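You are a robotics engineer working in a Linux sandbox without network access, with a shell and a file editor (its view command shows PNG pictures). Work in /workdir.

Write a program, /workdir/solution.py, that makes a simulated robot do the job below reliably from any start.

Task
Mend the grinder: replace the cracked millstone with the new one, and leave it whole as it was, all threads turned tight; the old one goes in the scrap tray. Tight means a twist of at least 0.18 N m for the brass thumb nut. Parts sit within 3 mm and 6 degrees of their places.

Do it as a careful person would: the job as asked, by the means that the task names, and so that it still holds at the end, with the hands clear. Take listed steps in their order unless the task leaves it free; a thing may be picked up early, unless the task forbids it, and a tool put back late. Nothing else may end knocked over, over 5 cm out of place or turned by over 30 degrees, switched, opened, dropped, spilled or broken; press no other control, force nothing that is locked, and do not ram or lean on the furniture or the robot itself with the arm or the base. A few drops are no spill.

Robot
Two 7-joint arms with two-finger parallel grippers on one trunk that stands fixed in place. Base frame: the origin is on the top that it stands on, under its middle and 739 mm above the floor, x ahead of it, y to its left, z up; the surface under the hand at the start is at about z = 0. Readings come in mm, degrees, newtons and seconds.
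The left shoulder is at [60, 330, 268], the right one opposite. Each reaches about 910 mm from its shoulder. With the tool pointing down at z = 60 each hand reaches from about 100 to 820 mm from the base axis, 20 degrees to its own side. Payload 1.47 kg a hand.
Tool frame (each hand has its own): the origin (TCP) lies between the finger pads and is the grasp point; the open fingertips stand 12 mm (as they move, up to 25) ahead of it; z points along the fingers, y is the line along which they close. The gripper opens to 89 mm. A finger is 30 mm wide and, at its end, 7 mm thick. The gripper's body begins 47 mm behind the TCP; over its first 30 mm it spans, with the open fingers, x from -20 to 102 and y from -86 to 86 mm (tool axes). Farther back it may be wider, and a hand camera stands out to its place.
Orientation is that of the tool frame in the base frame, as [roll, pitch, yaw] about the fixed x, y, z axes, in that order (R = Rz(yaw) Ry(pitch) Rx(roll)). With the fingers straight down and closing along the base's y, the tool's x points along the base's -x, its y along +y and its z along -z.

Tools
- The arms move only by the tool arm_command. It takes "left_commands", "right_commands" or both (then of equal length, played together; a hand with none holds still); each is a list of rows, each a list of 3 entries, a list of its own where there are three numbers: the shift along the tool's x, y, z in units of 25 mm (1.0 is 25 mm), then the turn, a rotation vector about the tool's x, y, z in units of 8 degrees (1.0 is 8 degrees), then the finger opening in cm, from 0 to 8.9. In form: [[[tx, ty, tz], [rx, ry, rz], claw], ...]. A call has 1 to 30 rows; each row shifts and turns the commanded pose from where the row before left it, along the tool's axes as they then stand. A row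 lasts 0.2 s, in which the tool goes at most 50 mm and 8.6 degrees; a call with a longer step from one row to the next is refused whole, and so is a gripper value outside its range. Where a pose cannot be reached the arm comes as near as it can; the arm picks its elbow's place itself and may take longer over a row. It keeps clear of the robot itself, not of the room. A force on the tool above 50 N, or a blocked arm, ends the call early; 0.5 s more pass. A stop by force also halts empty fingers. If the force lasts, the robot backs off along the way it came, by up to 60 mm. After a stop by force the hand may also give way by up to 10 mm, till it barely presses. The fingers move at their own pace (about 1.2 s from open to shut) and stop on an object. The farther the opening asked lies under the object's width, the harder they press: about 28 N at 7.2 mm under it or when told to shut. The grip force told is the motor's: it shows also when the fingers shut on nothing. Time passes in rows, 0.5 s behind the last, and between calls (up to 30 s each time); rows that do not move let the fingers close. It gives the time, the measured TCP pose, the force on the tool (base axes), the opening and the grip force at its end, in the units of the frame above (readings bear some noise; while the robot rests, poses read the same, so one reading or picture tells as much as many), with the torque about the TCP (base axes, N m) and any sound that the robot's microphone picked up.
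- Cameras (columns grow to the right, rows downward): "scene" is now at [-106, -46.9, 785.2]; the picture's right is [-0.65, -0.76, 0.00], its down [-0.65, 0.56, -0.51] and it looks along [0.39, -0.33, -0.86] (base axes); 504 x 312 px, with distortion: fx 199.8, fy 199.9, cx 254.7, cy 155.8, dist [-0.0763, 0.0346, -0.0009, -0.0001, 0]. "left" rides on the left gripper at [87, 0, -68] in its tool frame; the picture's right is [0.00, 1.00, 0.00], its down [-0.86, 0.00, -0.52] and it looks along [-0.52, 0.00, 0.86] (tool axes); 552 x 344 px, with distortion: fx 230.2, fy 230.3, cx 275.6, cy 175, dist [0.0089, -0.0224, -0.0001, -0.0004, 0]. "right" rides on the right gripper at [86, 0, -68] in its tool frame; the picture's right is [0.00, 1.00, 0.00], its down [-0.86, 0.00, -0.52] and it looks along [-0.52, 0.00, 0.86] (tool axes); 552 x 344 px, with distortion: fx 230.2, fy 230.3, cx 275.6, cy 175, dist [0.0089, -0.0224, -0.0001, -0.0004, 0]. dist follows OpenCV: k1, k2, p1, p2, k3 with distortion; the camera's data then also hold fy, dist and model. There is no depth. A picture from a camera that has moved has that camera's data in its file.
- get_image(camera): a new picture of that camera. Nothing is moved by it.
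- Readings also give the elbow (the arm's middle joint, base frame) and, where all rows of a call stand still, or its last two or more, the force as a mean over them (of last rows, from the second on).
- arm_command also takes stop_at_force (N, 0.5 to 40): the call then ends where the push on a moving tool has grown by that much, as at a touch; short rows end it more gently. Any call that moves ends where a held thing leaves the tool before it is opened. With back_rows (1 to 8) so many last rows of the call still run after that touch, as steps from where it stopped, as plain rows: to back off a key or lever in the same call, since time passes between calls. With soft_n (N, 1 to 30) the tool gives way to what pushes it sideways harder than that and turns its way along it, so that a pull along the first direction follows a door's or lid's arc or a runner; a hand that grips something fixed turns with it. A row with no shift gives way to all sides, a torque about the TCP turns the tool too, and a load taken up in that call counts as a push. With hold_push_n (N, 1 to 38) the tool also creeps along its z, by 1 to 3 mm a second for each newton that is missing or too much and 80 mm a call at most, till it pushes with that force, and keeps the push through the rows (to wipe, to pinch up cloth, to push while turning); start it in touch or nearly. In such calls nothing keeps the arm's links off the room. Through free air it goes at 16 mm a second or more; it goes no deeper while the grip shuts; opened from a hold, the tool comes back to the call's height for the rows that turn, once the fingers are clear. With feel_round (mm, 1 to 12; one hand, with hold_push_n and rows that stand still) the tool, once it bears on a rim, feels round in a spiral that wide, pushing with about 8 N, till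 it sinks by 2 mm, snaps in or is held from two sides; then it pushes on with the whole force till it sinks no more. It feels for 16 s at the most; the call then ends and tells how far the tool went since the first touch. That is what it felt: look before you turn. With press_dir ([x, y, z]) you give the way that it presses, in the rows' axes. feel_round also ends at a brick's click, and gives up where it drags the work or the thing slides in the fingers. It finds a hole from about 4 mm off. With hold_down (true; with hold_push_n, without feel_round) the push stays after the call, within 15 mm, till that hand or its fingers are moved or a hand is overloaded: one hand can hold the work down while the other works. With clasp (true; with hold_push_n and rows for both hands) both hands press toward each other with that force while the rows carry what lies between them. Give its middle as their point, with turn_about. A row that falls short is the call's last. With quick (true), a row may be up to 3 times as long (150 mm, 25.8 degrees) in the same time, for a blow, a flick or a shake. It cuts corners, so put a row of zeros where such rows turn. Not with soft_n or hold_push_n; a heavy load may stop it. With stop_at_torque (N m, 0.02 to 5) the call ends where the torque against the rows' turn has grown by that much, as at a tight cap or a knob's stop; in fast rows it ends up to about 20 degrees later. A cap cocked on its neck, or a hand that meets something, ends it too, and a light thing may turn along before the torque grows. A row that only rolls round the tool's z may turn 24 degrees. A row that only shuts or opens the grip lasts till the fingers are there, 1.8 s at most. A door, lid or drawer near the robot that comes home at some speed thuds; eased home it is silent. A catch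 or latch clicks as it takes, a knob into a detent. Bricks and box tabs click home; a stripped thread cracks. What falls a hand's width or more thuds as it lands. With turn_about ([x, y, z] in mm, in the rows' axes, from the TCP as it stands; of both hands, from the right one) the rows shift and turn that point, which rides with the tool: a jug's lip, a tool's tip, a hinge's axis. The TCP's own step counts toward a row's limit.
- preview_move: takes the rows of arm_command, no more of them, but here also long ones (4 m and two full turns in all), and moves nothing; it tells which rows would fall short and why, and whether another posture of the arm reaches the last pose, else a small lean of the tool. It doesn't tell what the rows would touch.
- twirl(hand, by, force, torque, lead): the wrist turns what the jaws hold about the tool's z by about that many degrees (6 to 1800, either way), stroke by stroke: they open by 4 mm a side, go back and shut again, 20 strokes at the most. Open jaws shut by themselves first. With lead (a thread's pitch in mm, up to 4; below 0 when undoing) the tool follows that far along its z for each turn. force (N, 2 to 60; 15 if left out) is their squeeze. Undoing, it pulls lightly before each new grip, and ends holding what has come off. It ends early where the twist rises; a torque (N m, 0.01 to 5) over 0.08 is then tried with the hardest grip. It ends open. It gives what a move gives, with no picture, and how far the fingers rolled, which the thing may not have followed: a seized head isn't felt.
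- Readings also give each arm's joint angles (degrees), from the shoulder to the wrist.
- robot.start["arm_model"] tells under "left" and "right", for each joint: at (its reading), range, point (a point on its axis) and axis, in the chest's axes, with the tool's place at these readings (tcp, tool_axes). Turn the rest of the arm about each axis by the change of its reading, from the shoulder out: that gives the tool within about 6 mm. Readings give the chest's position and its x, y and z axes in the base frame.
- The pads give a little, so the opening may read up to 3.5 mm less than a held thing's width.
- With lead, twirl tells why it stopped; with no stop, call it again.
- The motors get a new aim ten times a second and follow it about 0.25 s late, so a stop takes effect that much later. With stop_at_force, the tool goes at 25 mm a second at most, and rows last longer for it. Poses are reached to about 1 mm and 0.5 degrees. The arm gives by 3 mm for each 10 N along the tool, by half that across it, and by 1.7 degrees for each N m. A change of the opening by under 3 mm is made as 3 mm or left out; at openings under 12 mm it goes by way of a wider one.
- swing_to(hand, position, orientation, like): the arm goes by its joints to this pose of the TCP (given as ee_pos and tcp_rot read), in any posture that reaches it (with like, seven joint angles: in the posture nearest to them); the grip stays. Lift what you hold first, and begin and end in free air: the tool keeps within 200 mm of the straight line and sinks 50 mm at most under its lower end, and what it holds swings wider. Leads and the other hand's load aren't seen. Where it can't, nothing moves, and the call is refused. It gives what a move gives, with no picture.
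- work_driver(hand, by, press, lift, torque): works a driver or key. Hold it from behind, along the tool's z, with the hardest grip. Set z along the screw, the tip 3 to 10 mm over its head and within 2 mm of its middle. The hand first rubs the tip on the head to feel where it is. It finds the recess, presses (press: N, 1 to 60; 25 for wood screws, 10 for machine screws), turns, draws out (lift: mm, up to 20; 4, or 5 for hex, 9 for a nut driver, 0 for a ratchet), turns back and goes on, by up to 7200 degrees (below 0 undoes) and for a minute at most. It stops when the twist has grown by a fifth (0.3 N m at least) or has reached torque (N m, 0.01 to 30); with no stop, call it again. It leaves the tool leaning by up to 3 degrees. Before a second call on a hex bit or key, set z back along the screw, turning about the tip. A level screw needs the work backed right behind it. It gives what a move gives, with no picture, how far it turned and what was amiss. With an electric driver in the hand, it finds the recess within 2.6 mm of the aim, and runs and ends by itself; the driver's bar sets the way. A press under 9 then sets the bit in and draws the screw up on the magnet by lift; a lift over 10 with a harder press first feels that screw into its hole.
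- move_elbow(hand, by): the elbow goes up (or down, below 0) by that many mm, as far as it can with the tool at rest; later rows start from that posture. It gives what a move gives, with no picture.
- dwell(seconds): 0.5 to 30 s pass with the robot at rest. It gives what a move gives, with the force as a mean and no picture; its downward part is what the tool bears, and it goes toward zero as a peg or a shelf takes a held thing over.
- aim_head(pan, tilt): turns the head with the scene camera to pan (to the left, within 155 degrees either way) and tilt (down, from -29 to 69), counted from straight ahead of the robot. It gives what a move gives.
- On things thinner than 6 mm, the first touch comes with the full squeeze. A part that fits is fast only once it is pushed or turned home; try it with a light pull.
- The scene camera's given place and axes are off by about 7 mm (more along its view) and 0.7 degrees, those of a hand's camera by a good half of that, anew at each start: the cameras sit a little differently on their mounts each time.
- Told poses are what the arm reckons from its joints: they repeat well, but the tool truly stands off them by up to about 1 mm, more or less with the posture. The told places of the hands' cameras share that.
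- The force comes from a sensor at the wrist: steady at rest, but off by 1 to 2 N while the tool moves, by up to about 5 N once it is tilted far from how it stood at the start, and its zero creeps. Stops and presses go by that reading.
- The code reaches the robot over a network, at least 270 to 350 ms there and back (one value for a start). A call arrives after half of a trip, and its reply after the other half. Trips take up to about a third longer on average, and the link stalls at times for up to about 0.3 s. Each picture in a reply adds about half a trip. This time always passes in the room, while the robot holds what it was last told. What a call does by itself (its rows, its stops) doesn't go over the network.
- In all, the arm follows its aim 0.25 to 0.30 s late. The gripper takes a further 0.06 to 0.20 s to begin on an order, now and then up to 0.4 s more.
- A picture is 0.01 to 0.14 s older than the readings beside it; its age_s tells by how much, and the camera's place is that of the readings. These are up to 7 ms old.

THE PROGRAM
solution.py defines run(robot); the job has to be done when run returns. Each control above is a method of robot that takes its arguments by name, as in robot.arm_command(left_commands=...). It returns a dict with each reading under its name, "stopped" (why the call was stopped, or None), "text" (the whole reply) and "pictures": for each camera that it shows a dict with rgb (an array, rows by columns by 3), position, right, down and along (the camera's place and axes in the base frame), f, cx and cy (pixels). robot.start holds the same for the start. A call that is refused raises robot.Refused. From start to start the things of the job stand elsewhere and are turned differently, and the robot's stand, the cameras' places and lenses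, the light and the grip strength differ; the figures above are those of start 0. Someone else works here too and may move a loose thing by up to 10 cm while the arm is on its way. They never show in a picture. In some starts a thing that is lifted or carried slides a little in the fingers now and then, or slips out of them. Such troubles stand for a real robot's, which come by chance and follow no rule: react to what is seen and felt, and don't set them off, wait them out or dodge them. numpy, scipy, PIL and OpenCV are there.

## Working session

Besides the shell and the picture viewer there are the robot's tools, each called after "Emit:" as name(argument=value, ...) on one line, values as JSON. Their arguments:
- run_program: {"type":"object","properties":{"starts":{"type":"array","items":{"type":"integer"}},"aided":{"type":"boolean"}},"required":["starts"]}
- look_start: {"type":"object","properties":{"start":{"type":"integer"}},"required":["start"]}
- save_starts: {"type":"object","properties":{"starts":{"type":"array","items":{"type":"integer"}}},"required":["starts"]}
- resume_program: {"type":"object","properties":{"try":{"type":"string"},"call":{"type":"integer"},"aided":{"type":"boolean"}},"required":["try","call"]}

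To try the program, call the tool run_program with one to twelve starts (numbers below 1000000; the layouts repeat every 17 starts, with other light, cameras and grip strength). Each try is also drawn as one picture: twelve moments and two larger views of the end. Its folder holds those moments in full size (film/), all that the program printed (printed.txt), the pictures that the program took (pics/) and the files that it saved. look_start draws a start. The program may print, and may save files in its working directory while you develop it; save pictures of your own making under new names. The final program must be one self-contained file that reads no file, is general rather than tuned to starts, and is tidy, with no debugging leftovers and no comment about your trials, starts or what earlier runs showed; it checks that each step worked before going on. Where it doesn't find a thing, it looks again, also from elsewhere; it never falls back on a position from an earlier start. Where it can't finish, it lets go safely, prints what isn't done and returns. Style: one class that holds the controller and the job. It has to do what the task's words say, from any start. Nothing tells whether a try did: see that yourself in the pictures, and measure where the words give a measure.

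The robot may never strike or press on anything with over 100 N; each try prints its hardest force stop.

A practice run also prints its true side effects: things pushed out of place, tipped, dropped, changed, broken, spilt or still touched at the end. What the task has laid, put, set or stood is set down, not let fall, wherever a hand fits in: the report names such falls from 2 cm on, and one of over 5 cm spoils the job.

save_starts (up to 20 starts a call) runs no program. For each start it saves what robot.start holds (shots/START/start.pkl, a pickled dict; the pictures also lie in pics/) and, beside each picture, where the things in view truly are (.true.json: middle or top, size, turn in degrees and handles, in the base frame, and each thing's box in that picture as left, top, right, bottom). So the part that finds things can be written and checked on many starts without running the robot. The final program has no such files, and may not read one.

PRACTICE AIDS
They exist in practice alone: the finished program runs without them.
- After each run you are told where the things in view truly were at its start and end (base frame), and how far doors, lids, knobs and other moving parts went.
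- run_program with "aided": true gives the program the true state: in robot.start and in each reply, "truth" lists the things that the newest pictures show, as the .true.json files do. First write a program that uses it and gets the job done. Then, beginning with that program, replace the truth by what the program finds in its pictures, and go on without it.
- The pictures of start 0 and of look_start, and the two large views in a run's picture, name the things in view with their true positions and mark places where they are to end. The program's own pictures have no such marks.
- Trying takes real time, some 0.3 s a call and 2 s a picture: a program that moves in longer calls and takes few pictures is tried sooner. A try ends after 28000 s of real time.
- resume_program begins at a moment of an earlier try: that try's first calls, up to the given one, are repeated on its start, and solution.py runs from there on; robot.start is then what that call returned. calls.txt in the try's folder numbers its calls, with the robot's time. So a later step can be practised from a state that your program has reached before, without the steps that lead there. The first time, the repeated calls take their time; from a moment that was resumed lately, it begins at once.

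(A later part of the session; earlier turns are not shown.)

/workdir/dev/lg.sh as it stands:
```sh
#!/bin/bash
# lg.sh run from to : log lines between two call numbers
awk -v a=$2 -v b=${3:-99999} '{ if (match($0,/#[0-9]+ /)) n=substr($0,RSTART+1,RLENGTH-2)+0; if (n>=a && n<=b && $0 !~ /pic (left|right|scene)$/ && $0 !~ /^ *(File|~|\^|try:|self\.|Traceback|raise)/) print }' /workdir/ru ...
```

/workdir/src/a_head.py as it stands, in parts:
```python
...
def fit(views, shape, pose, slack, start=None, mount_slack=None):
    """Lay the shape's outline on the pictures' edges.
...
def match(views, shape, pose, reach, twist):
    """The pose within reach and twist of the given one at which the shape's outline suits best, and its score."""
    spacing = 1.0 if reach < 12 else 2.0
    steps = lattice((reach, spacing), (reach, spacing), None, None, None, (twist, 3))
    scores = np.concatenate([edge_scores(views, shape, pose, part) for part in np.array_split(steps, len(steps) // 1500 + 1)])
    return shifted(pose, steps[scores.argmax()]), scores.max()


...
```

View /workdir/runs/018_start7/film.png

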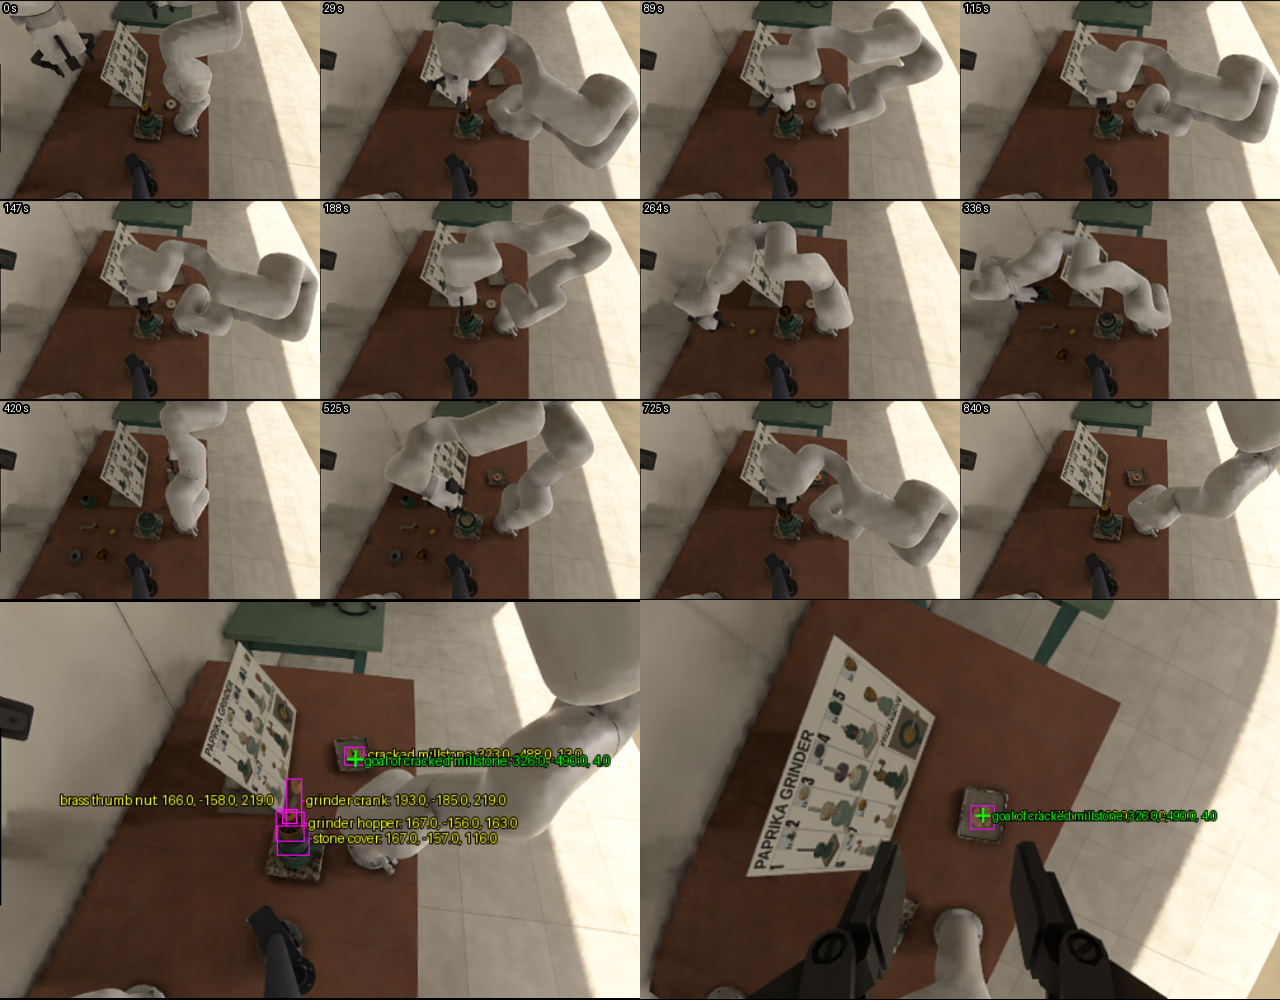

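```bash
cd /workdir; cat > dev/lf.sh <<'EOF'
#!/bin/bash
W=175 /workdir/dev/lg.sh "$@" | sed -E 's/yaw [-0-9.]+ tilt 0.0 //; s/ [0-9.]+s$//; s/ Tz [-0-9.]+//; s/ cmd / /; s/: the force on the tool cha.*/ force/; s/ ty [-0-9.]+ tilt 0 / /; s/.match.: /m/; s/.fit.: /f/'
EOF
chmod +x dev/lf.sh; dev/lf.sh 018_start16 205 250; echo; dev/lf.sh 018_start8 272; echo; for s in 0 1 2 3 6 9 12; do echo "== $s"; grep -n '!!' runs/018_start$s/log.txt | cut -c1-150| uniq -f1 | head -8; done
```

```text
 #205 528s r n=1 [80.3 -168.5 39.9] [53.2 38.2 -0.1] F [-1.2 -1.6 1.4] op 71.9 
 #206 530s r n=5 [80.5 -168.1 110.1] [53.1 38. -0.1] F [-1.2 -1.3 1.2] op 71.9 
 = locate cracked millstone at [77. -171.7 1.4] ERR [-2.6 0.6 -2.6] {m0.89, f0.67}
> fetch new millstone
 > pick new millstone right 38
 #208 534s r n=9 [212.3 7.9 104.7] [0.1 38.1 0.3] F [-1. -0.9 0.3] op 80.0 
 = locate new millstone at [201.2 17.3 -1.2] ERR [-0.8 1.3 -1.2] {m0.85, f0.66}
 #210 536s r n=2 [200.2 17.2 104.5] [-10.1 38. 0.1] F [-1. -0.9 0.4] op 80.0 
 = locate new millstone at [201.3 17. -1. ] ERR [-0.9 0.9 -1. ] {m0.87, f0.66}
 #212 540s r n=15 saf=4.0 [202.8 17. 34.5] [-10.2 38.1 0. ] F [-0.7 -0.7 0.4] op 80.0 
 #213 543s r n=1 [202.4 16.8 34.8] [-9.9 37.8 -0.2] F [-1.3 -0.7 0.5] op 58.0 
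 #214 544s r n=5 [202.5 16.6 106. ] [-9.7 37.8 -0.2] F [-1.2 -1.1 -0.8] op 58.0 
> put_on
 #215 550s r n=24 [158.2 173.3 268.2] [33.9 37.7 0.2] F [-1.5 -1.3 0.1] op 58.0 
 = locate_load new millstone at [157.6 172.8 232.2] yaw 33.9 tilt 0.4 ERR [-1.2 0.7 0.2] {f0.77} off [21.4 -0. 28.9]
 = locate_base base at [156.3 170.9 -0.2] ERR [1.5 0. -0.2] {m0.74, f0.65}
 #217 555s r n=28 saf=2 [156.2 170.8 242.6] [33.9 37.8 0.2] F [-1.2 -1.5 -0.4] op 58.0 STOP row 15  force
 #218 557s r n=24 saf=2 [158.1 171.7 244.9] [34.3 37.9 -0.5] F [-1.3 -1.3 1.3] op 58.0 STOP row 6 : force
 #219 560s r n=26 saf=2 [156.7 171.9 244.7] [34.4 37.9 0.2] F [-1.6 -1.6 1.1] op 58.0 STOP row 10  force
 #220 562s r n=26 saf=2 [157.1 170.5 244.3] [34.4 37.6 -0.2] F [-1.9 -1.3 0.7] op 58.0 STOP row 10  force
 #221 565s r n=25 saf=2 [156.1 171.8 244.5] [33.8 37.7 -0.1] F [-1.2 -1.9 1.3] op 58.0 STOP row 10  force
 #222 568s r n=26 saf=2 [158.3 171.2 244.9] [34.3 37.7 -0.1] F [-1.3 -1.5 1.5] op 58.0 STOP row 10  force
 #223 571s r n=26 saf=2 [157.2 173. 244.9] [34.3 38. 0.4] F [-1.3 -1.3 1.3] op 58.0 STOP row 10  force
 #224 574s r n=26 saf=2 [157.5 169.9 244.7] [34.2 37.7 -0.1] F [-1.6 -1.1 1.5] op 58.0 STOP row 11  force
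 #225 580s r n=26 saf=2 [155.6 170.2 201.4] [34.3 37.7 -0. ] F [-1.2 -1. -0.2] op 58.0 
 #226 585s r n=25 saf=2 [155.8 170.2 120. ] [33.8 37.6 -0. ] F [-1.3 -1.2 0.8] op 58.0 STOP row 22  force
 > release_seated
 #227 587s r n=1 [155.8 170.2 119.9] [33.8 37.6 -0. ] F [-1.2 -1.4 0.9] op 72.5 
 #228 588s r n=4 [156. 169.9 165.2] [33.7 37.6 0. ] F [-1.5 -1.2 0.8] op 72.5 
 = locate_base base at [156.2 170.8 -0.3] ERR [1.5 0. -0.3] {m0.73, f0.65}
 = locate_mounted new millstone at [156.5 170.9 84.3] ERR [0.9 0.5 -0.7] {f0.69}
 #230 592s r n=7 [156.6 169.8 268.2] [33.8 37.6 0.1] F [-1.1 -1.3 0.4] op 80.3 
> fetch runner stone
 > pick runner stone right 38
 #231 597s r n=20 [415.9 -277.4 368.5] [-10.5 37.8 -0.2] F [-0.9 -0.6 0. ] op 80.3 
 #232 602s r n=19 [250.7 -500.4 100.9] [-41.5 38. 0.1] F [-0.6 -0.6 0.2] op 80.3 
 = locate runner stone at [248.1 -498.4 -0.7] ERR [-1.1 -0.1 -0.7] {m0.79, f0.58}
 #234 606s r n=16 saf=4.0 [248.8 -499. 30.8] [-41.5 37.8 0.1] F [-0.4 -0.5 0.4] op 80.3 
 #235 609s r n=1 [249.1 -499.2 30.6] [-41.5 37.8 0.1] F [-0.2 -0.9 0.2] op 57.7 
 #236 611s r n=5 [248.8 -499.1 99.5] [-41.5 37.8 0.1] F [-0.4 -0.5 -1.5] op 57.7 
> put_on
 #237 618s r n=30 [418.5 -269.8 330. ] [-9.2 37.9 -0.2] F [-1.2 -0.9 -0.9] op 57.7 
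 #238 625s r n=30 [157.2 171.3 263.1] [34. 37.7 0.1] F [-1.3 -1.5 -0.3] op 57.4 
 #239 626s swing_to r [157.4 171.3 263.6] [33.9 37.8 -0. ] F [-1.3 -1.7 -0.3] op 57.4 
 = locate_load runner stone at [156.5 170.6 232.6] yaw 33.9 tilt 0.1 ERR [-1.2 -0.8 -0.4] {f0.46} off [18.1 0. 25.2]
 = locate_base base at [156.2 170.9 -0.3] ERR [1.5 0. -0.3] {m0.74, f0.65}
 #241 630s r n=26 saf=2 [157.3 171.5 240.7] [34.5 37.8 -0. ] F [-1.1 -1.4 1.1] op 57.4 STOP row 12  force
 #242 633s r n=25 saf=2 [155.9 172.4 240.3] [34.1 37.9 0.1] F [-1.4 -1.6 1.1] op 57.4 STOP row 10  force
 #243 636s r n=25 saf=2 [156.5 170.6 239.9] [34. 37.9 -0. ] F [-1.4 -1.5 1. ] op 57.4 STOP row 10  force
 #244 639s r n=24 saf=2 [158.6 172.2 240.6] [34.6 37.6 -0.3] F [-1.2 -1.6 1.5] op 57.4 STOP row 9 : force
 #245 642s r n=25 saf=2 [157.2 173. 240.6] [34. 37.6 0.4] F [-1. -1.4 1.2] op 57.4 STOP row 10  force
 #246 644s r n=25 saf=2 [157.2 169.7 240. ] [34.5 37.8 -0.2] F [-1.7 -1.7 1. ] op 57.4 STOP row 10  force
 #247 647s r n=25 saf=2 [158.7 171.6 240.7] [34. 37.5 0.1] F [-1.1 -1.5 1.5] op 57.4 STOP row 10  force
 #248 650s r n=25 saf=2 [158. 170.4 240.3] [34. 38. -0.2] F [-1.5 -1.7 1.5] op 57.4 STOP row 10  force
 #249 653s r n=25 saf=2 [155.6 171.7 239.7] [34.5 37.6 0.2] F [-1.5 -1.9 0.6] op 57.4 STOP row 10  force
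 #250 656s r n=24 saf=2 [158. 172.1 240.6] [34. 37.9 -0. ] F [-1.3 -1.6 1.4] op 57.4 STOP row 9 : force

 #272 643s l n=12 [218.9 -50.9 97.1] [-67.4 0. 0.2] F [-0.7 0.1 -0.2] op 48.3 
 = locate nut at [220.4 -50.7 0.1] ERR [1.7 -0.3 0.1] {m0.97, f0.86}
 #274 647s l n=16 saf=4.0 [220.3 -50.2 27. ] [-67.5 -0.1 0.2] F [-0.6 0.4 -0.3] op 48.3 
 #275 649s l n=1 [220.3 -50.1 26.9] [-67.4 -0.1 0.2] F [-0.6 0.5 -0.1] op 28.0 
 #276 651s l n=5 [220. -49.9 96.9] [-67.4 -0. -0.3] F [-0.6 0.3 -1. ] op 28.0 
> put_on
 #277 656s l n=21 [264.7 127.9 287.8] [43.1 -0. -0.5] F [-0.5 0.3 -0.7] op 28.0 
 !! locate_load LookupError("the nut doesn't lie well in the fingers") {f0.25}
 !! put_on LookupError("the nut doesn't lie well in the fingers") 
> back_off
> put_on
 #279 658s l n=1 [264.3 129.1 288.7] [43.6 -0.2 0.2] F [-0.7 0.4 -0.6] op 28.0 
 !! locate_load LookupError("the nut doesn't lie well in the fingers") {f0.16}
 !! put_on LookupError("the nut doesn't lie well in the fingers") 
> back_off
> put_on
 #281 659s l n=1 [263.5 128.4 288.4] [43.6 -0.2 0.2] F [-0.4 0.2 -0.8] op 28.0 
 !! locate_load LookupError("the nut doesn't lie well in the fingers") {f0.23}
 !! put_on LookupError("the nut doesn't lie well in the fingers") 
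LookupError: the nut doesn't lie well in the fingers

During handling of the above exception, another exception occurred:

RuntimeError: the nut doesn't lie well in the fingers


== 0
261:    !! pick LookupError("the fingers didn't get the new millstone") 
262:  !! fetch LookupError("the fingers didn't get the new millstone") 
270:    !! locate LookupError("the new millstone isn't where it was") {'match': 0.21, 'fit': 0.3}
271:    !! pick LookupError("the new millstone isn't where it was") 
272:  !! fetch LookupError("the new millstone isn't where it was") 
278:  !! fetch RuntimeError('no hand has room for the new millstone') 
== 1
33:  !! calibrate LookupError('the right hand finds no free way') 
== 2
139:    !! set_down LookupError('the crank slipped out of the fingers') 
140:  !! park LookupError('the crank slipped out of the fingers') 
226:    !! set_down LookupError('the right hand was stopped on its way: the arm fell short') 
227:  !! park LookupError('the right hand was stopped on its way: the arm fell short') 
232:    !! set_down LookupError('the right hand was stopped on its way: the arm fell short') 
233:  !! park LookupError('the right hand was stopped on its way: the arm fell short') 
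238:    !! set_down LookupError('the right hand was stopped on its way: the arm fell short') 
239:  !! park LookupError('the right hand was stopped on its way: the arm fell short') 
== 3
288:    !! pick LookupError("the fingers didn't get the runner stone") 
289:  !! fetch LookupError("the fingers didn't get the runner stone") 
297:    !! locate LookupError("the runner stone isn't where it was") {'match': 0.06, 'fit': 0.04}
298:    !! pick LookupError("the runner stone isn't where it was") 
299:  !! fetch LookupError("the runner stone isn't where it was") 
306:    !! pick LookupError('the right hand finds no free way') 
307:  !! fetch LookupError('the right hand finds no free way') 
312:    !! pick LookupError('the right hand finds no free way') 
== 6
240:    !! withdraw LookupError('the cracked millstone slipped out of the fingers') 
241:  !! take_off LookupError('the cracked millstone slipped out of the fingers') 
268:    !! pick LookupError('the right hand has no room at the cracked millstone') 
269:  !! scrap LookupError('the right hand has no room at the cracked millstone') 
274:    !! pick LookupError('the right hand has no room at the cracked millstone') 
275:  !! scrap LookupError('the right hand has no room at the cracked millstone') 
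280:    !! pick LookupError('the right hand has no room at the cracked millstone') 
281:  !! scrap LookupError('the right hand has no room at the cracked millstone') 
== 9
247:    !! locate LookupError("the tray isn't where it was") {'match': 0.73, 'fit': 0.79}
248:    !! set_down LookupError("the tray isn't where it was") 
249:  !! scrap LookupError("the tray isn't where it was") 
257:      !! set_down LookupError('the right hand was stopped on its way: the arm fell short') 
258:    !! park LookupError('the right hand was stopped on its way: the arm fell short') 
259:  !! regain LookupError('the right hand was stopped on its way: the arm fell short') 
290:    !! survey RuntimeError("can't find the tray") 
291:  !! regain RuntimeError("can't find the tray") 
== 12
53:  !! take_off LookupError('the right hand finds no free way') 
```

```bash
cd /workdir && wc -l src/*.py dev/* && cat src/a_head.py
```

```text
   434 src/a_head.py
   877 src/b_job.py
     6 dev/build.sh
    30 dev/c1.py
     8 dev/data.py
    23 dev/e1.py
    17 dev/e2.py
    15 dev/e3.py
    22 dev/e4.py
    29 dev/e5.py
    29 dev/e6.py
    31 dev/e7.py
    32 dev/e8.py
    30 dev/e9.py
    37 dev/fake.py
    19 dev/k1.py
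    31 dev/kin.py
    23 dev/lay.py
     2 dev/lf.sh
     3 dev/lg.sh
    85 dev/lib.py
    10 dev/ml.py
     9 dev/mont.py
     6 dev/mounts.pkl
    36 dev/opt.py
    25 dev/ov.py
    21 dev/rect.py
    18 dev/replay.py
    50 dev/rp.py
    27 dev/t1.py
    26 dev/t2.py
    16 dev/t3.py
    12 dev/t4.py
    13 dev/t5.py
    25 dev/t6.py
   116 dev/tail.py
  2193 total
"""Mend the grinder: strip it, swap the cracked millstone for the new one, and build it up again.

Lengths are in mm, angles in degrees, places in the base frame, unless a name says otherwise.
"""
from types import SimpleNamespace

import cv2
import numpy as np
from scipy import ndimage
from scipy.spatial.transform import Rotation

HANDS = ("left", "right")
UP = np.array([0.0, 0.0, 1.0])

# Shapes stand on their origin. A turned piece is (x of its axis, rows of (z, inner radius, outer radius)), rounded
# between its first and last row; a block is (x from, x to, half its width, z from, z to). Fillers only hide things.
STONE = dict(turned=[(0, [(0.5, 6.5, 28.9), (18, 6.5, 28.9)])], blocks=[])
SHAPES = {
    "base": dict(turned=[(0, [(73, 36.3, 42.3), (91, 36.3, 42.3)]), (0, [(85, 0, 5.5), (199, 0, 5.5)]),
                         (0, [(209.5, 0, 2.7), (218, 0, 2.7)])],
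                 blocks=[(-70, 70, 70, 0, 16), (-4, 4, 4, 199, 209.5)],
                 filler=[(0, [(16, 0, 50), (24, 0, 50), (50, 0, 24), (73, 0, 24), (73.1, 0, 37), (85, 0, 37)])]),
    "cracked millstone": STONE,
    "new millstone": STONE,
    "runner stone": STONE,
    "cover": dict(turned=[(0, [(0, 32, 35.3), (39, 32, 35.3), (43.5, 30, 33.5), (46, 0, 19.6)]),
                          (0, [(46, 16, 19.6), (62, 16.5, 19.6)])], blocks=[]),
    "hopper": dict(turned=[(0, [(0, 13, 15.1), (7.5, 13, 15.1), (12, 14, 19.4), (28.4, 26, 29), (56, 26.6, 29)])], blocks=[]),
    "crank": dict(turned=[(0, [(0, 0, 11.3), (11.7, 0, 11.3)]), (74, [(4, 0, 10.4), (32, 0, 11.3), (38, 0, 10.2), (41, 0, 3)])],
                  blocks=[(9, 80, 6.1, 0, 4), (-4.3, 4.3, 4.3, 11.6, 11.7)]),
    "nut": dict(turned=[(0, [(0, 0, 9.5), (5, 0, 9.5)]), (0, [(5, 3.1, 13.6), (16, 3.1, 13.6)])], blocks=[]),
    "tray": dict(turned=[], blocks=[(-65, 65, 55, 0, 22)]),
}
GRINDER_BULK = dict(turned=[(0, [(50, 0, 72), (88, 0, 72)]), (0, [(88, 0, 14), (218, 0, 14)])], blocks=[])
ARM_FOOT = dict(turned=[(0, [(0, 0, 66), (15, 0, 66)]), (0, [(0, 0, 48), (270, 0, 48)])], blocks=[])
SEATS = {"base": 0, "cracked millstone": 85, "new millstone": 85, "runner stone": 103, "cover": 85, "hopper": 135,
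         "crank": 199, "nut": 211}


def turn(rotvec):
    return Rotation.from_rotvec(rotvec, degrees=True).as_matrix()


def wrap(angle):
    return (angle + 180) % 360 - 180


def heading(vector):
    return np.degrees(np.arctan2(vector[1], vector[0]))


def bearing(angle):
    return np.array([np.cos(np.radians(angle)), np.sin(np.radians(angle)), 0.0])


def lifted(height):
    return np.array([0, 0, height, 0, 0], float)


def stacked(names, drawn=None, lift=0):
    """The shape of the named parts, each in its seat. Those that aren't drawn only hide what lies behind them."""
    shape = dict(turned=[], blocks=[], filler=[], packing=[])
    for name in names:
        rise, hidden = SEATS[name] + lift, drawn is not None and name not in drawn
        for kind in ("turned", "filler"):
            shape["filler" if hidden else kind] += [(x, [(z + rise, a, b) for z, a, b in rows])
                                                    for x, rows in SHAPES[name].get(kind, [])]
        shape["packing" if hidden else "blocks"] += [(x0, x1, y, z0 + rise, z1 + rise)
                                                     for x0, x1, y, z0, z1 in SHAPES[name]["blocks"]]
    return shape


def within(shape, points, skin=0.25):
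    """Which points lie in the shape's material, by more than skin."""
    x, y, z = np.moveaxis(points, -1, 0)
    inside = np.zeros(x.shape, bool)
    for axis, rows in shape["turned"] + shape.get("filler", []):
        zs, inner, outer = np.transpose(rows)
        radius = np.hypot(x - axis, y)
        inside |= ((z > zs[0] + skin) & (z < zs[-1] - skin)
                   & (radius < np.interp(z, zs, outer) - skin) & (radius > np.interp(z, zs, inner) - 1e-6))
    for x0, x1, half, z0, z1 in shape["blocks"] + shape.get("packing", []):
        inside |= (x > x0 + skin) & (x < x1 - skin) & (np.abs(y) < half - skin) & (z > z0 + skin) & (z < z1 - skin)
    return inside


def outline(shape, eye, spacing):
    """Points and tangents along the shape's rims and limbs, as far as the shape leaves them in sight of the eye."""
    points, tangents = [], []

    def line(a, b):
        a, b = np.array(a, float), np.array(b, float)
        count = max(1, int(np.linalg.norm(b - a) / spacing))
        points.append(a + (b - a) * (np.arange(count)[:, None] + 0.5) / count)
        tangents.append(np.tile((b - a) / np.linalg.norm(b - a), (count, 1)))

    for axis, rows in shape["turned"]:
        centre = np.array([axis, 0.0, 0.0])
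        faces = [(z1 - z0, r0 - r1) for (z0, _, r0), (z1, _, r1) in zip(rows, rows[1:])]
        rims = [(z, outer) for z, _, outer in rows] + ([rows[-1][:2]] if rows[-1][1] > 0 else [])
        for k, (z, radius) in enumerate(rims):
            angles = np.linspace(0, 2 * np.pi, max(12, int(2 * np.pi * radius / spacing)), endpoint=False)
            spokes = np.c_[np.cos(angles), np.sin(angles), 0 * angles]
            if 0 < k < len(faces):
                facing = [(spokes @ (eye - centre) - radius) * out + (eye[2] - z) * up > 0 for out, up in faces[k - 1:k + 1]]
                spokes = spokes[facing[0] != facing[1]]
            points.append(centre + radius * spokes + z * UP)
            tangents.append(np.cross(UP, spokes))
        off = eye - centre
        for (z0, _, r0), (z1, _, r1) in zip(rows, rows[1:]):
            cosine = (r0 + (r1 - r0) * (eye[2] - z0) / (z1 - z0)) / max(np.hypot(*off[:2]), 1e-6)
            for side in (-1, 1) if abs(cosine) < 1 else ():
                spoke = bearing(heading(off) + side * np.degrees(np.arccos(cosine)))
                line(centre + r0 * spoke + z0 * UP, centre + r1 * spoke + z1 * UP)
    for x0, x1, half, z0, z1 in shape["blocks"]:
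        corners = [(x0, -half), (x1, -half), (x1, half), (x0, half)]
        for a, b in zip(corners, corners[1:] + corners[:1]):
            line((*a, z1), (*b, z1))
            line((*a, z0), (*b, z0))
    points, tangents = np.vstack(points), np.vstack(tangents)
    rays = eye - points
    rays /= np.linalg.norm(rays, axis=1, keepdims=True)
    reach = np.r_[np.arange(1.5, 60, 1.5), np.arange(60, 240, 3.0)]
    clear = ~within(shape, points[:, None] + reach[:, None] * rays[:, None]).any(1)
    return points[clear], tangents[clear]


def project(view, points, mount=None):
    """The pixels of base-frame points. mount is the camera's offset from its told place: a shift and a turn."""
    mount = view.mount if mount is None else mount
    local = ((points - view.position) @ view.axes.T - mount[:3]) @ turn(mount[3:])
    depth = np.maximum(local[..., 2], 1e-3)
    x, y = np.clip(local[..., 0] / depth, -2, 2), np.clip(local[..., 1] / depth, -2, 2)
    k1, k2, p1, p2, k3 = view.dist
    r2 = x * x + y * y
    radial = 1 + r2 * (k1 + r2 * (k2 + r2 * k3))
    return np.stack([view.f * (x * radial + 2 * p1 * x * y + p2 * (r2 + 2 * x * x)) + view.cx,
                     view.fy * (y * radial + p1 * (r2 + 2 * y * y) + 2 * p2 * x * y) + view.cy], -1)


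def sample(image, pixels, outside=0.0):
    """The image's values at the pixels, between its grid points too."""
    flat = pixels.reshape(-1, 2).astype(np.float32)
    count = len(flat)
    grid = np.resize(flat, (count // 1024 + 1, 1024, 2))
    values = cv2.remap(image, grid, None, cv2.INTER_LINEAR, borderValue=(outside,) * 4)
    return values.reshape(-1, *image.shape[2:])[:count].reshape(pixels.shape[:-1] + image.shape[2:])


def upright(position, yaw=0.0):
    """The pose (origin, axes) of a thing that stands level."""
    return np.array(position, float), turn(yaw * UP)


def shifted(pose, step):
    """The pose after a step (shift, rotation vector) in its own axes."""
    return pose[0] + pose[1] @ step[:3], pose[1] @ turn(step[3:])


def fingertip(opening):
    """How far the fingertips stand ahead of the TCP."""
    return np.interp(opening, [0, 28, 58, 71, 89], [25, 24.8, 21.2, 18.2, 12])


def in_sight(view, shape, pose, spacing):
    """The outline of the posed shape, in its own axes, that lies in the picture and not behind the fingers."""
    origin, axes = pose
    eye = view.position + view.mount[:3] @ view.axes
    points, tangents = outline(shape, (eye - origin) @ axes, spacing)
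    world = points @ axes.T + origin
    pixels = project(view, world)
    keep = (pixels > 5).all(1) & (pixels < np.array(view.rgb.shape[1::-1]) - 6).all(1)
    if view.tool is not None:
        rays = world - eye
        length = np.linalg.norm(rays, axis=1, keepdims=True)
        along = np.minimum(np.linspace(50, 170, 41), length)[..., None] * (rays / length)[:, None]
        if view.load and view.load[0] is not shape:
            keep &= gap_to(*view.load, eye + along).min(1) > 2
        x, y, z = np.moveaxis((eye + along - view.tool[0]) @ view.tool[1], -1, 0)
        depth = fingertip(view.opening) - z
        side = np.abs(y) - view.opening / 2
        keep &= ~((np.abs(x) < 17) & (depth > -2) & (side > -0.5) & (side < 10 + 0.25 * depth)).any(1)
    return points[keep], tangents[keep]


def across(view, world, tangents):
    """The pixels of edge points, and the directions across the edge there."""
    pixels = project(view, world)
    along = project(view, world + 0.5 * tangents) - pixels
    along /= np.linalg.norm(along, axis=-1, keepdims=True) + 1e-9
    return pixels, np.stack([-along[..., 1], along[..., 0]], -1)


def edge_field(rgb):
    """The structure tensor of the picture's colours, relative to the local brightness."""
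    image = cv2.GaussianBlur(rgb.astype(np.float32), (0, 0), 0.9)
    scale = 1 / (cv2.GaussianBlur(image.mean(-1), (0, 0), 3) + 25)[..., None]
    gx, gy = (cv2.Sobel(image, cv2.CV_32F, dx, 1 - dx) * scale / 8 for dx in (1, 0))
    return np.stack([(gx * gx).sum(-1), (gx * gy).sum(-1), (gy * gy).sum(-1)], -1)


def edge_scores(views, shape, pose, steps):
    """For each step from the pose, the share of the shape's outline that falls on edges of the pictures."""
    total, count = np.zeros(len(steps)), 0
    turns = np.swapaxes(pose[1] @ turn(steps[:, 3:]), 1, 2)
    origins = pose[0] + steps[:, :3] @ pose[1].T
    for view in views:
        points, tangents = in_sight(view, shape, pose, 5.0)
        if len(points):
            pixels, normals = across(view, points @ turns + origins[:, None], tangents @ turns)
            xx, xy, yy = np.moveaxis(sample(view.edges, pixels), -1, 0)
            square = xx * normals[..., 0] ** 2 + 2 * xy * normals[..., 0] * normals[..., 1] + yy * normals[..., 1] ** 2
            strength = np.sqrt(np.abs(square)) - np.sqrt(np.abs(xx + yy - square))
            total += np.tanh(np.maximum(strength, 0) / 0.06).sum(1)
            count += len(points)
    return total / max(count, 1)


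def nearest_edges(view, pixels, normals, width):
    """For each edge point, the distance in pixels to the picture's nearest clear edge, and how clear that is."""
    offsets = np.arange(-4.5, 4.6, 0.5)
    tangents = np.stack([normals[:, 1], -normals[:, 0]], -1)
    strip = (pixels[:, None, None] + offsets[:, None, None] * normals[:, None, None]
             + np.arange(-2, 3)[:, None] * tangents[:, None, None])
    profile = ndimage.gaussian_filter1d(sample(view.rgb, strip).mean(2), 1.0, axis=1)
    slope = np.linalg.norm(np.gradient(profile, 0.5, axis=1), axis=-1) / (profile.mean((1, 2))[:, None] + 25)
    before, here, after = slope[:, :-2], slope[:, 1:-1], slope[:, 2:]
    peaks = (here >= before) & (here > after)
    merit = peaks * np.sqrt(here) * np.exp(-0.5 * (offsets[1:-1] / width) ** 2)
    index = np.arange(len(pixels)), merit.argmax(1)
    a, b, c = before[index], here[index], after[index]
    distance = offsets[1:-1][index[1]] + 0.25 * (a - c) / np.minimum(a - 2 * b + c, -1e-9)
    return np.where(peaks[index], distance, 0), peaks[index] * b * b / (b * b + 0.06 ** 2)


def fit(views, shape, pose, slack, start=None, mount_slack=None):
    """Lay the shape's outline on the pictures' edges.

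    slack tells how far the pose may give along and about its own axes, start is a first step from it; with
    mount_slack the camera's mount is fitted too. Gives the pose, the share of the outline on edges and the mount.
    """
    spread = np.r_[slack, np.zeros(6) if mount_slack is None else mount_slack]
    free = np.flatnonzero(spread)
    state = np.r_[np.zeros(6) if start is None else start, views[0].mount]
    support = 0.0

    def pixels_at(view, points, values):
        origin, axes = shifted(pose, values[:6])
        return project(view, points @ axes.T + origin, None if mount_slack is None else values[6:])

    for width in (2.5, 2.0, 1.5, 1.2, 1.0, 1.0):
        slopes, gaps, clarity = [], [], []
        for view in views:
            points, tangents = in_sight(view, shape, shifted(pose, state[:6]), 2.0)
            if not len(points):
                continue
            pixels = pixels_at(view, points, state)
            along = pixels_at(view, points + 0.5 * tangents, state) - pixels
            normals = along[:, ::-1] * [-1, 1] / (np.linalg.norm(along, axis=1, keepdims=True) + 1e-9)
            gap, clear = nearest_edges(view, pixels, normals, width)
            slopes.append(np.transpose([((pixels_at(view, points, state + 0.01 * np.eye(12)[i]) - pixels)
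                                         * normals).sum(1) / 0.01 for i in free]))
            gaps.append(gap)
            clarity.append(clear * np.minimum(np.linalg.norm(along, axis=1), 1))
        if not gaps:
            break
        slopes, gaps, clarity = np.vstack(slopes), np.concatenate(gaps), np.concatenate(clarity)
        step = np.zeros(len(free))
        for _ in range(8):
            weights = clarity / (1 + ((gaps - slopes @ step) / (0.45 * width)) ** 2) ** 2
            step = np.linalg.solve(slopes.T * weights @ slopes + np.diag(spread[free] ** -2.0),
                                   slopes.T @ (weights * gaps) - state[free] / spread[free] ** 2)
        state[free] += step
        support = np.mean((np.abs(gaps - slopes @ step) < 0.8) * (clarity > 0.12))
    return shifted(pose, state[:6]), support, state[6:]


def lattice(*ranges):
    """All steps on a grid; each range is (reach to either side, spacing), or None where the step stays zero."""
    axes = [np.zeros(1) if r is None else np.arange(-int(r[0] / r[1]), int(r[0] / r[1]) + 1) * r[1] for r in ranges]
    axes += [np.zeros(1)] * (6 - len(axes))
    return np.stack(np.meshgrid(*axes, indexing="ij"), -1).reshape(-1, 6)


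def match(views, shape, pose, reach, twist):
    """The pose within reach and twist of the given one at which the shape's outline suits best, and its score."""
    spacing = 1.0 if reach < 12 else 2.0
    steps = lattice((reach, spacing), (reach, spacing), None, None, None, (twist, 3))
    scores = np.concatenate([edge_scores(views, shape, pose, part) for part in np.array_split(steps, len(steps) // 1500 + 1)])
    return shifted(pose, steps[scores.argmax()]), scores.max()


def ring(radius, z, count=8):
    return np.array([radius * bearing(360 * k / count) + z * UP for k in range(count)])


def frame(half_x, half_y, z):
    return np.array([(x * half_x, y * half_y, z) for x in (-1, -0.5, 0, 0.5, 1) for y in (-1, -0.5, 0, 0.5, 1)
                     if 1 in (abs(x), abs(y))])


# What a thing looks like from afar: groups of points in its own axes, each with the tint that shows there.
STONE_LOOK = [("pale", ring(17, 18)), ("table", ring(41, 9, 12))]
LOOKS = {
    "base": [("green", np.vstack([ring(38, 88), ring(42, 25)])), ("other", frame(58, 58, 16))],
    "cracked millstone": [("light", ring(17, 18))],
    "new millstone": STONE_LOOK,
    "runner stone": STONE_LOOK,
    "cover": [("green", ring(26, 44)), ("table", ring(56, 25, 12))],
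    "hopper": [("brass", ring(20, 50)), ("table", ring(48, 30, 12))],
    "crank": [("pale", np.array([(-6, 0, 12), (7, 0, 12), (22, 0, 4), (34, 0, 4), (46, 0, 4)])),
              ("table", np.array([(x, y, 2) for x in (0, 20, 40) for y in (-20, 20)] + [(-22, 0, 6)]))],
    "nut": [("brass", ring(8, 16)), ("table", ring(27, 8, 12))],
    "tray": [("pale", np.vstack([frame(50, 40, 8), ring(18, 4)])), ("table", frame(80, 70, 10))],
}
# How far a thing's yaw matters: it looks the same again after this turn.
PERIODS = {"base": 90, "crank": 360, "tray": 180}

LEAN = 38
# Width between the pads, height of the fingers' lowest corner over the part's foot, and lean on the grinder.
GRIPS = {"nut": (27, 2.0, 0), "crank": (21, 2.0, 0), "hopper": (58, 33, LEAN), "cover": (71, 26, LEAN),
         "runner stone": (58, 4, LEAN), "cracked millstone": (58, 9.5, LEAN), "new millstone": (58, 9.5, LEAN)}
CRANK_SAG = 6
# Heights of a part's foot at which it can catch on its way down the spindle.
LEDGES = {"nut": (), "crank": (209.5,), "hopper": (147,), "cover": (91,), "runner stone": (209.5, 199),
          "new millstone": (209.5, 199)}
SPINDLE_TOP = 218
OVER_SPINDLE = 233
HOVER = 70
TRAY_FLOOR = 4
FOUND = (0.5, 0.25)
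STRIPPING = ("nut", "crank", "hopper", "cover", "runner stone", "cracked millstone")
BUILDING = ("new millstone", "runner stone", "cover", "hopper", "crank", "nut")
TIGHTENING = 0.26

GRID_ORIGIN, GRID_SIZE, GRID_STEP = np.array([-500.0, -1100.0, 5.0]), (160, 220, 29), 10.0


def tint_maps(rgb, table):
    """For each tint, how much each pixel has it. table is the table's colour as this camera sees it."""
    red, yellow, bright = np.moveaxis(colour(rgb) - table, -1, 0)

    def above(values, limit):
        return np.clip(0.5 + (values - limit) / 0.08, 0, 1).astype(np.float32)

    is_table = above(red, -0.18) * above(-yellow, -0.3)
    green, brass = above(-red, 0.5), above(yellow, 0.35) * above(red, -0.3)
    pale = (1 - is_table) * (1 - green) * (1 - brass) * above(bright, -0.7)
    return dict(bright=np.ascontiguousarray(bright, np.float32), table=is_table, other=1 - is_table, green=green, brass=brass, pale=pale,
                light=np.maximum(pale, above(bright, 0.2) * (1 - brass)))


def colour(rgb):
    """Redness, yellowness and brightness of each pixel, on a log scale."""
    logs = np.log(cv2.GaussianBlur(rgb, (0, 0), 0.8) + 6)
    return np.stack([logs[..., 0] - logs[..., 1], logs[..., 1] - logs[..., 2], logs.mean(-1)], -1)


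def likeness(view, name, origins, axes):
    """How well the tints around each origin suit the named thing, from 0 to 1."""
    score = 1.0
    for tint, points in LOOKS[name]:
        score = score * sample(view.tints[tint], project(view, origins[..., None, :] + points @ axes.T)).mean(-1)
    return score


def gap_to(shape, pose, points):
    """The distance of the points from the posed shape, taken as solid."""
    x, y, z = np.moveaxis((points - pose[0]) @ pose[1], -1, 0)
    gaps = []
    for axis, rows in shape["turned"] + shape.get("filler", []):
        for (z0, _, r0), (z1, _, r1) in zip(rows, rows[1:]):
            gaps.append(np.hypot(np.maximum(np.hypot(x - axis, y) - max(r0, r1), 0), z - np.clip(z, z0, z1)))
    for x0, x1, half, z0, z1 in shape["blocks"]:
        gaps.append(np.linalg.norm([x - np.clip(x, x0, x1), y - np.clip(y, -half, half), z - np.clip(z, z0, z1)], axis=0))
    return np.min(gaps, 0)


def attitudes(stances):
    """The tool's axes at each stance = (x, y, z, yaw, lean)."""
    yaw, lean = np.radians(stances[..., 3]), np.radians(stances[..., 4])
    out, zero = np.stack([np.cos(yaw), np.sin(yaw), 0 * yaw], -1), 0 * yaw
    cos, sin = np.cos(lean)[..., None], np.sin(lean)[..., None]
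    return np.stack([cos * out - sin * UP, np.stack([np.sin(yaw), -np.cos(yaw), zero], -1), -sin * out - cos * UP], -1)


def arm_frames(arm, joints):
    """The tool's place and axes, and a point and the axis of each joint, for each row of joint angles."""
    axes, shift = np.tile(np.eye(3), (len(joints), 1, 1)), np.zeros((len(joints), 3))
    points, directions = [], []
    for k in range(7):
        points.append(axes @ arm.points[k] + shift)
        directions.append(axes @ arm.axes[k])
        axes = axes @ turn((joints[:, k] - arm.at[k])[:, None] * arm.axes[k])
        shift = points[-1] - axes @ arm.points[k]
    return axes @ arm.tcp + shift, axes @ arm.tool, np.stack(points, 1), np.stack(directions, 1)


def postures(arm, joints, paths):
    """The joint angles along each path of stances when the arm moves least, and whether it gets there."""
    joints = np.array(np.broadcast_to(joints, (len(paths), 7)), float)
    found, reached = [], []
    for stances in np.swapaxes(paths, 0, 1):
        for _ in range(3):
            tcp, axes, points, directions = arm_frames(arm, joints)
            error = np.c_[(stances[:, :3] - tcp) / 300,
                          Rotation.from_matrix(attitudes(stances) @ np.swapaxes(axes, 1, 2)).as_rotvec()]
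            slopes = np.concatenate([np.cross(directions, tcp[:, None] - points) / 300, directions], -1)
            step = slopes @ np.linalg.solve(np.swapaxes(slopes, 1, 2) @ slopes + 1e-3 * np.eye(6), error[..., None])
            joints = np.clip(joints + np.degrees(np.clip(step[..., 0], -0.3, 0.3)), *arm.limits)
        found.append(joints)
        reached.append(np.abs(error).max(1) < 0.01)
    return np.stack(found, 1), np.stack(reached, 1)


def arm_balls(arm, joints):
    """Balls (centres, radii) that cover the arm from its shoulder to its wrist."""
    _, _, points, directions = arm_frames(arm, joints.reshape(-1, 7))
    shoulder, elbow, wrist, last = points[:, 1], points[:, 3], points[:, 5], points[:, 6]
    bend = wrist + directions[:, 4] * ((elbow - wrist) * directions[:, 4]).sum(-1, keepdims=True)
    balls = [(shoulder + (elbow - shoulder) * t, 68) for t in (0, 0.25, 0.5, 0.75, 1)]
    balls += [(bend + (wrist - bend) * t, 55) for t in (0, 0.25, 0.5, 0.75, 1)] + [(last, 50)]
    centres = np.stack([centre for centre, _ in balls], 1)
    return centres.reshape(joints.shape[:-1] + centres.shape[1:]), np.array([radius for _, radius in balls])


def hand_balls(opening):
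    """Balls (x, y, z, radius) in the tool's axes that cover the hand and its camera."""
    pad, tip = opening / 2, fingertip(opening)
    side = [(x, pad + 5, tip - depth, 7) for x in (-9, 9) for depth in (6, 18, 30)]
    side += [(0, pad + 8, tip - 45, 16), (0, pad + 20, -48, 20), (0, 45, -72, 26), (0, 25, -105, 38),
             (84, 26, -74, 20), (55, 15, -100, 25)]
    middle = [(84, 0, -74, 20), (-10, 0, -135, 48), (0, 0, -190, 46)]
    return np.array(side + [(x, -y, z, radius) for x, y, z, radius in side] + middle, float)
```

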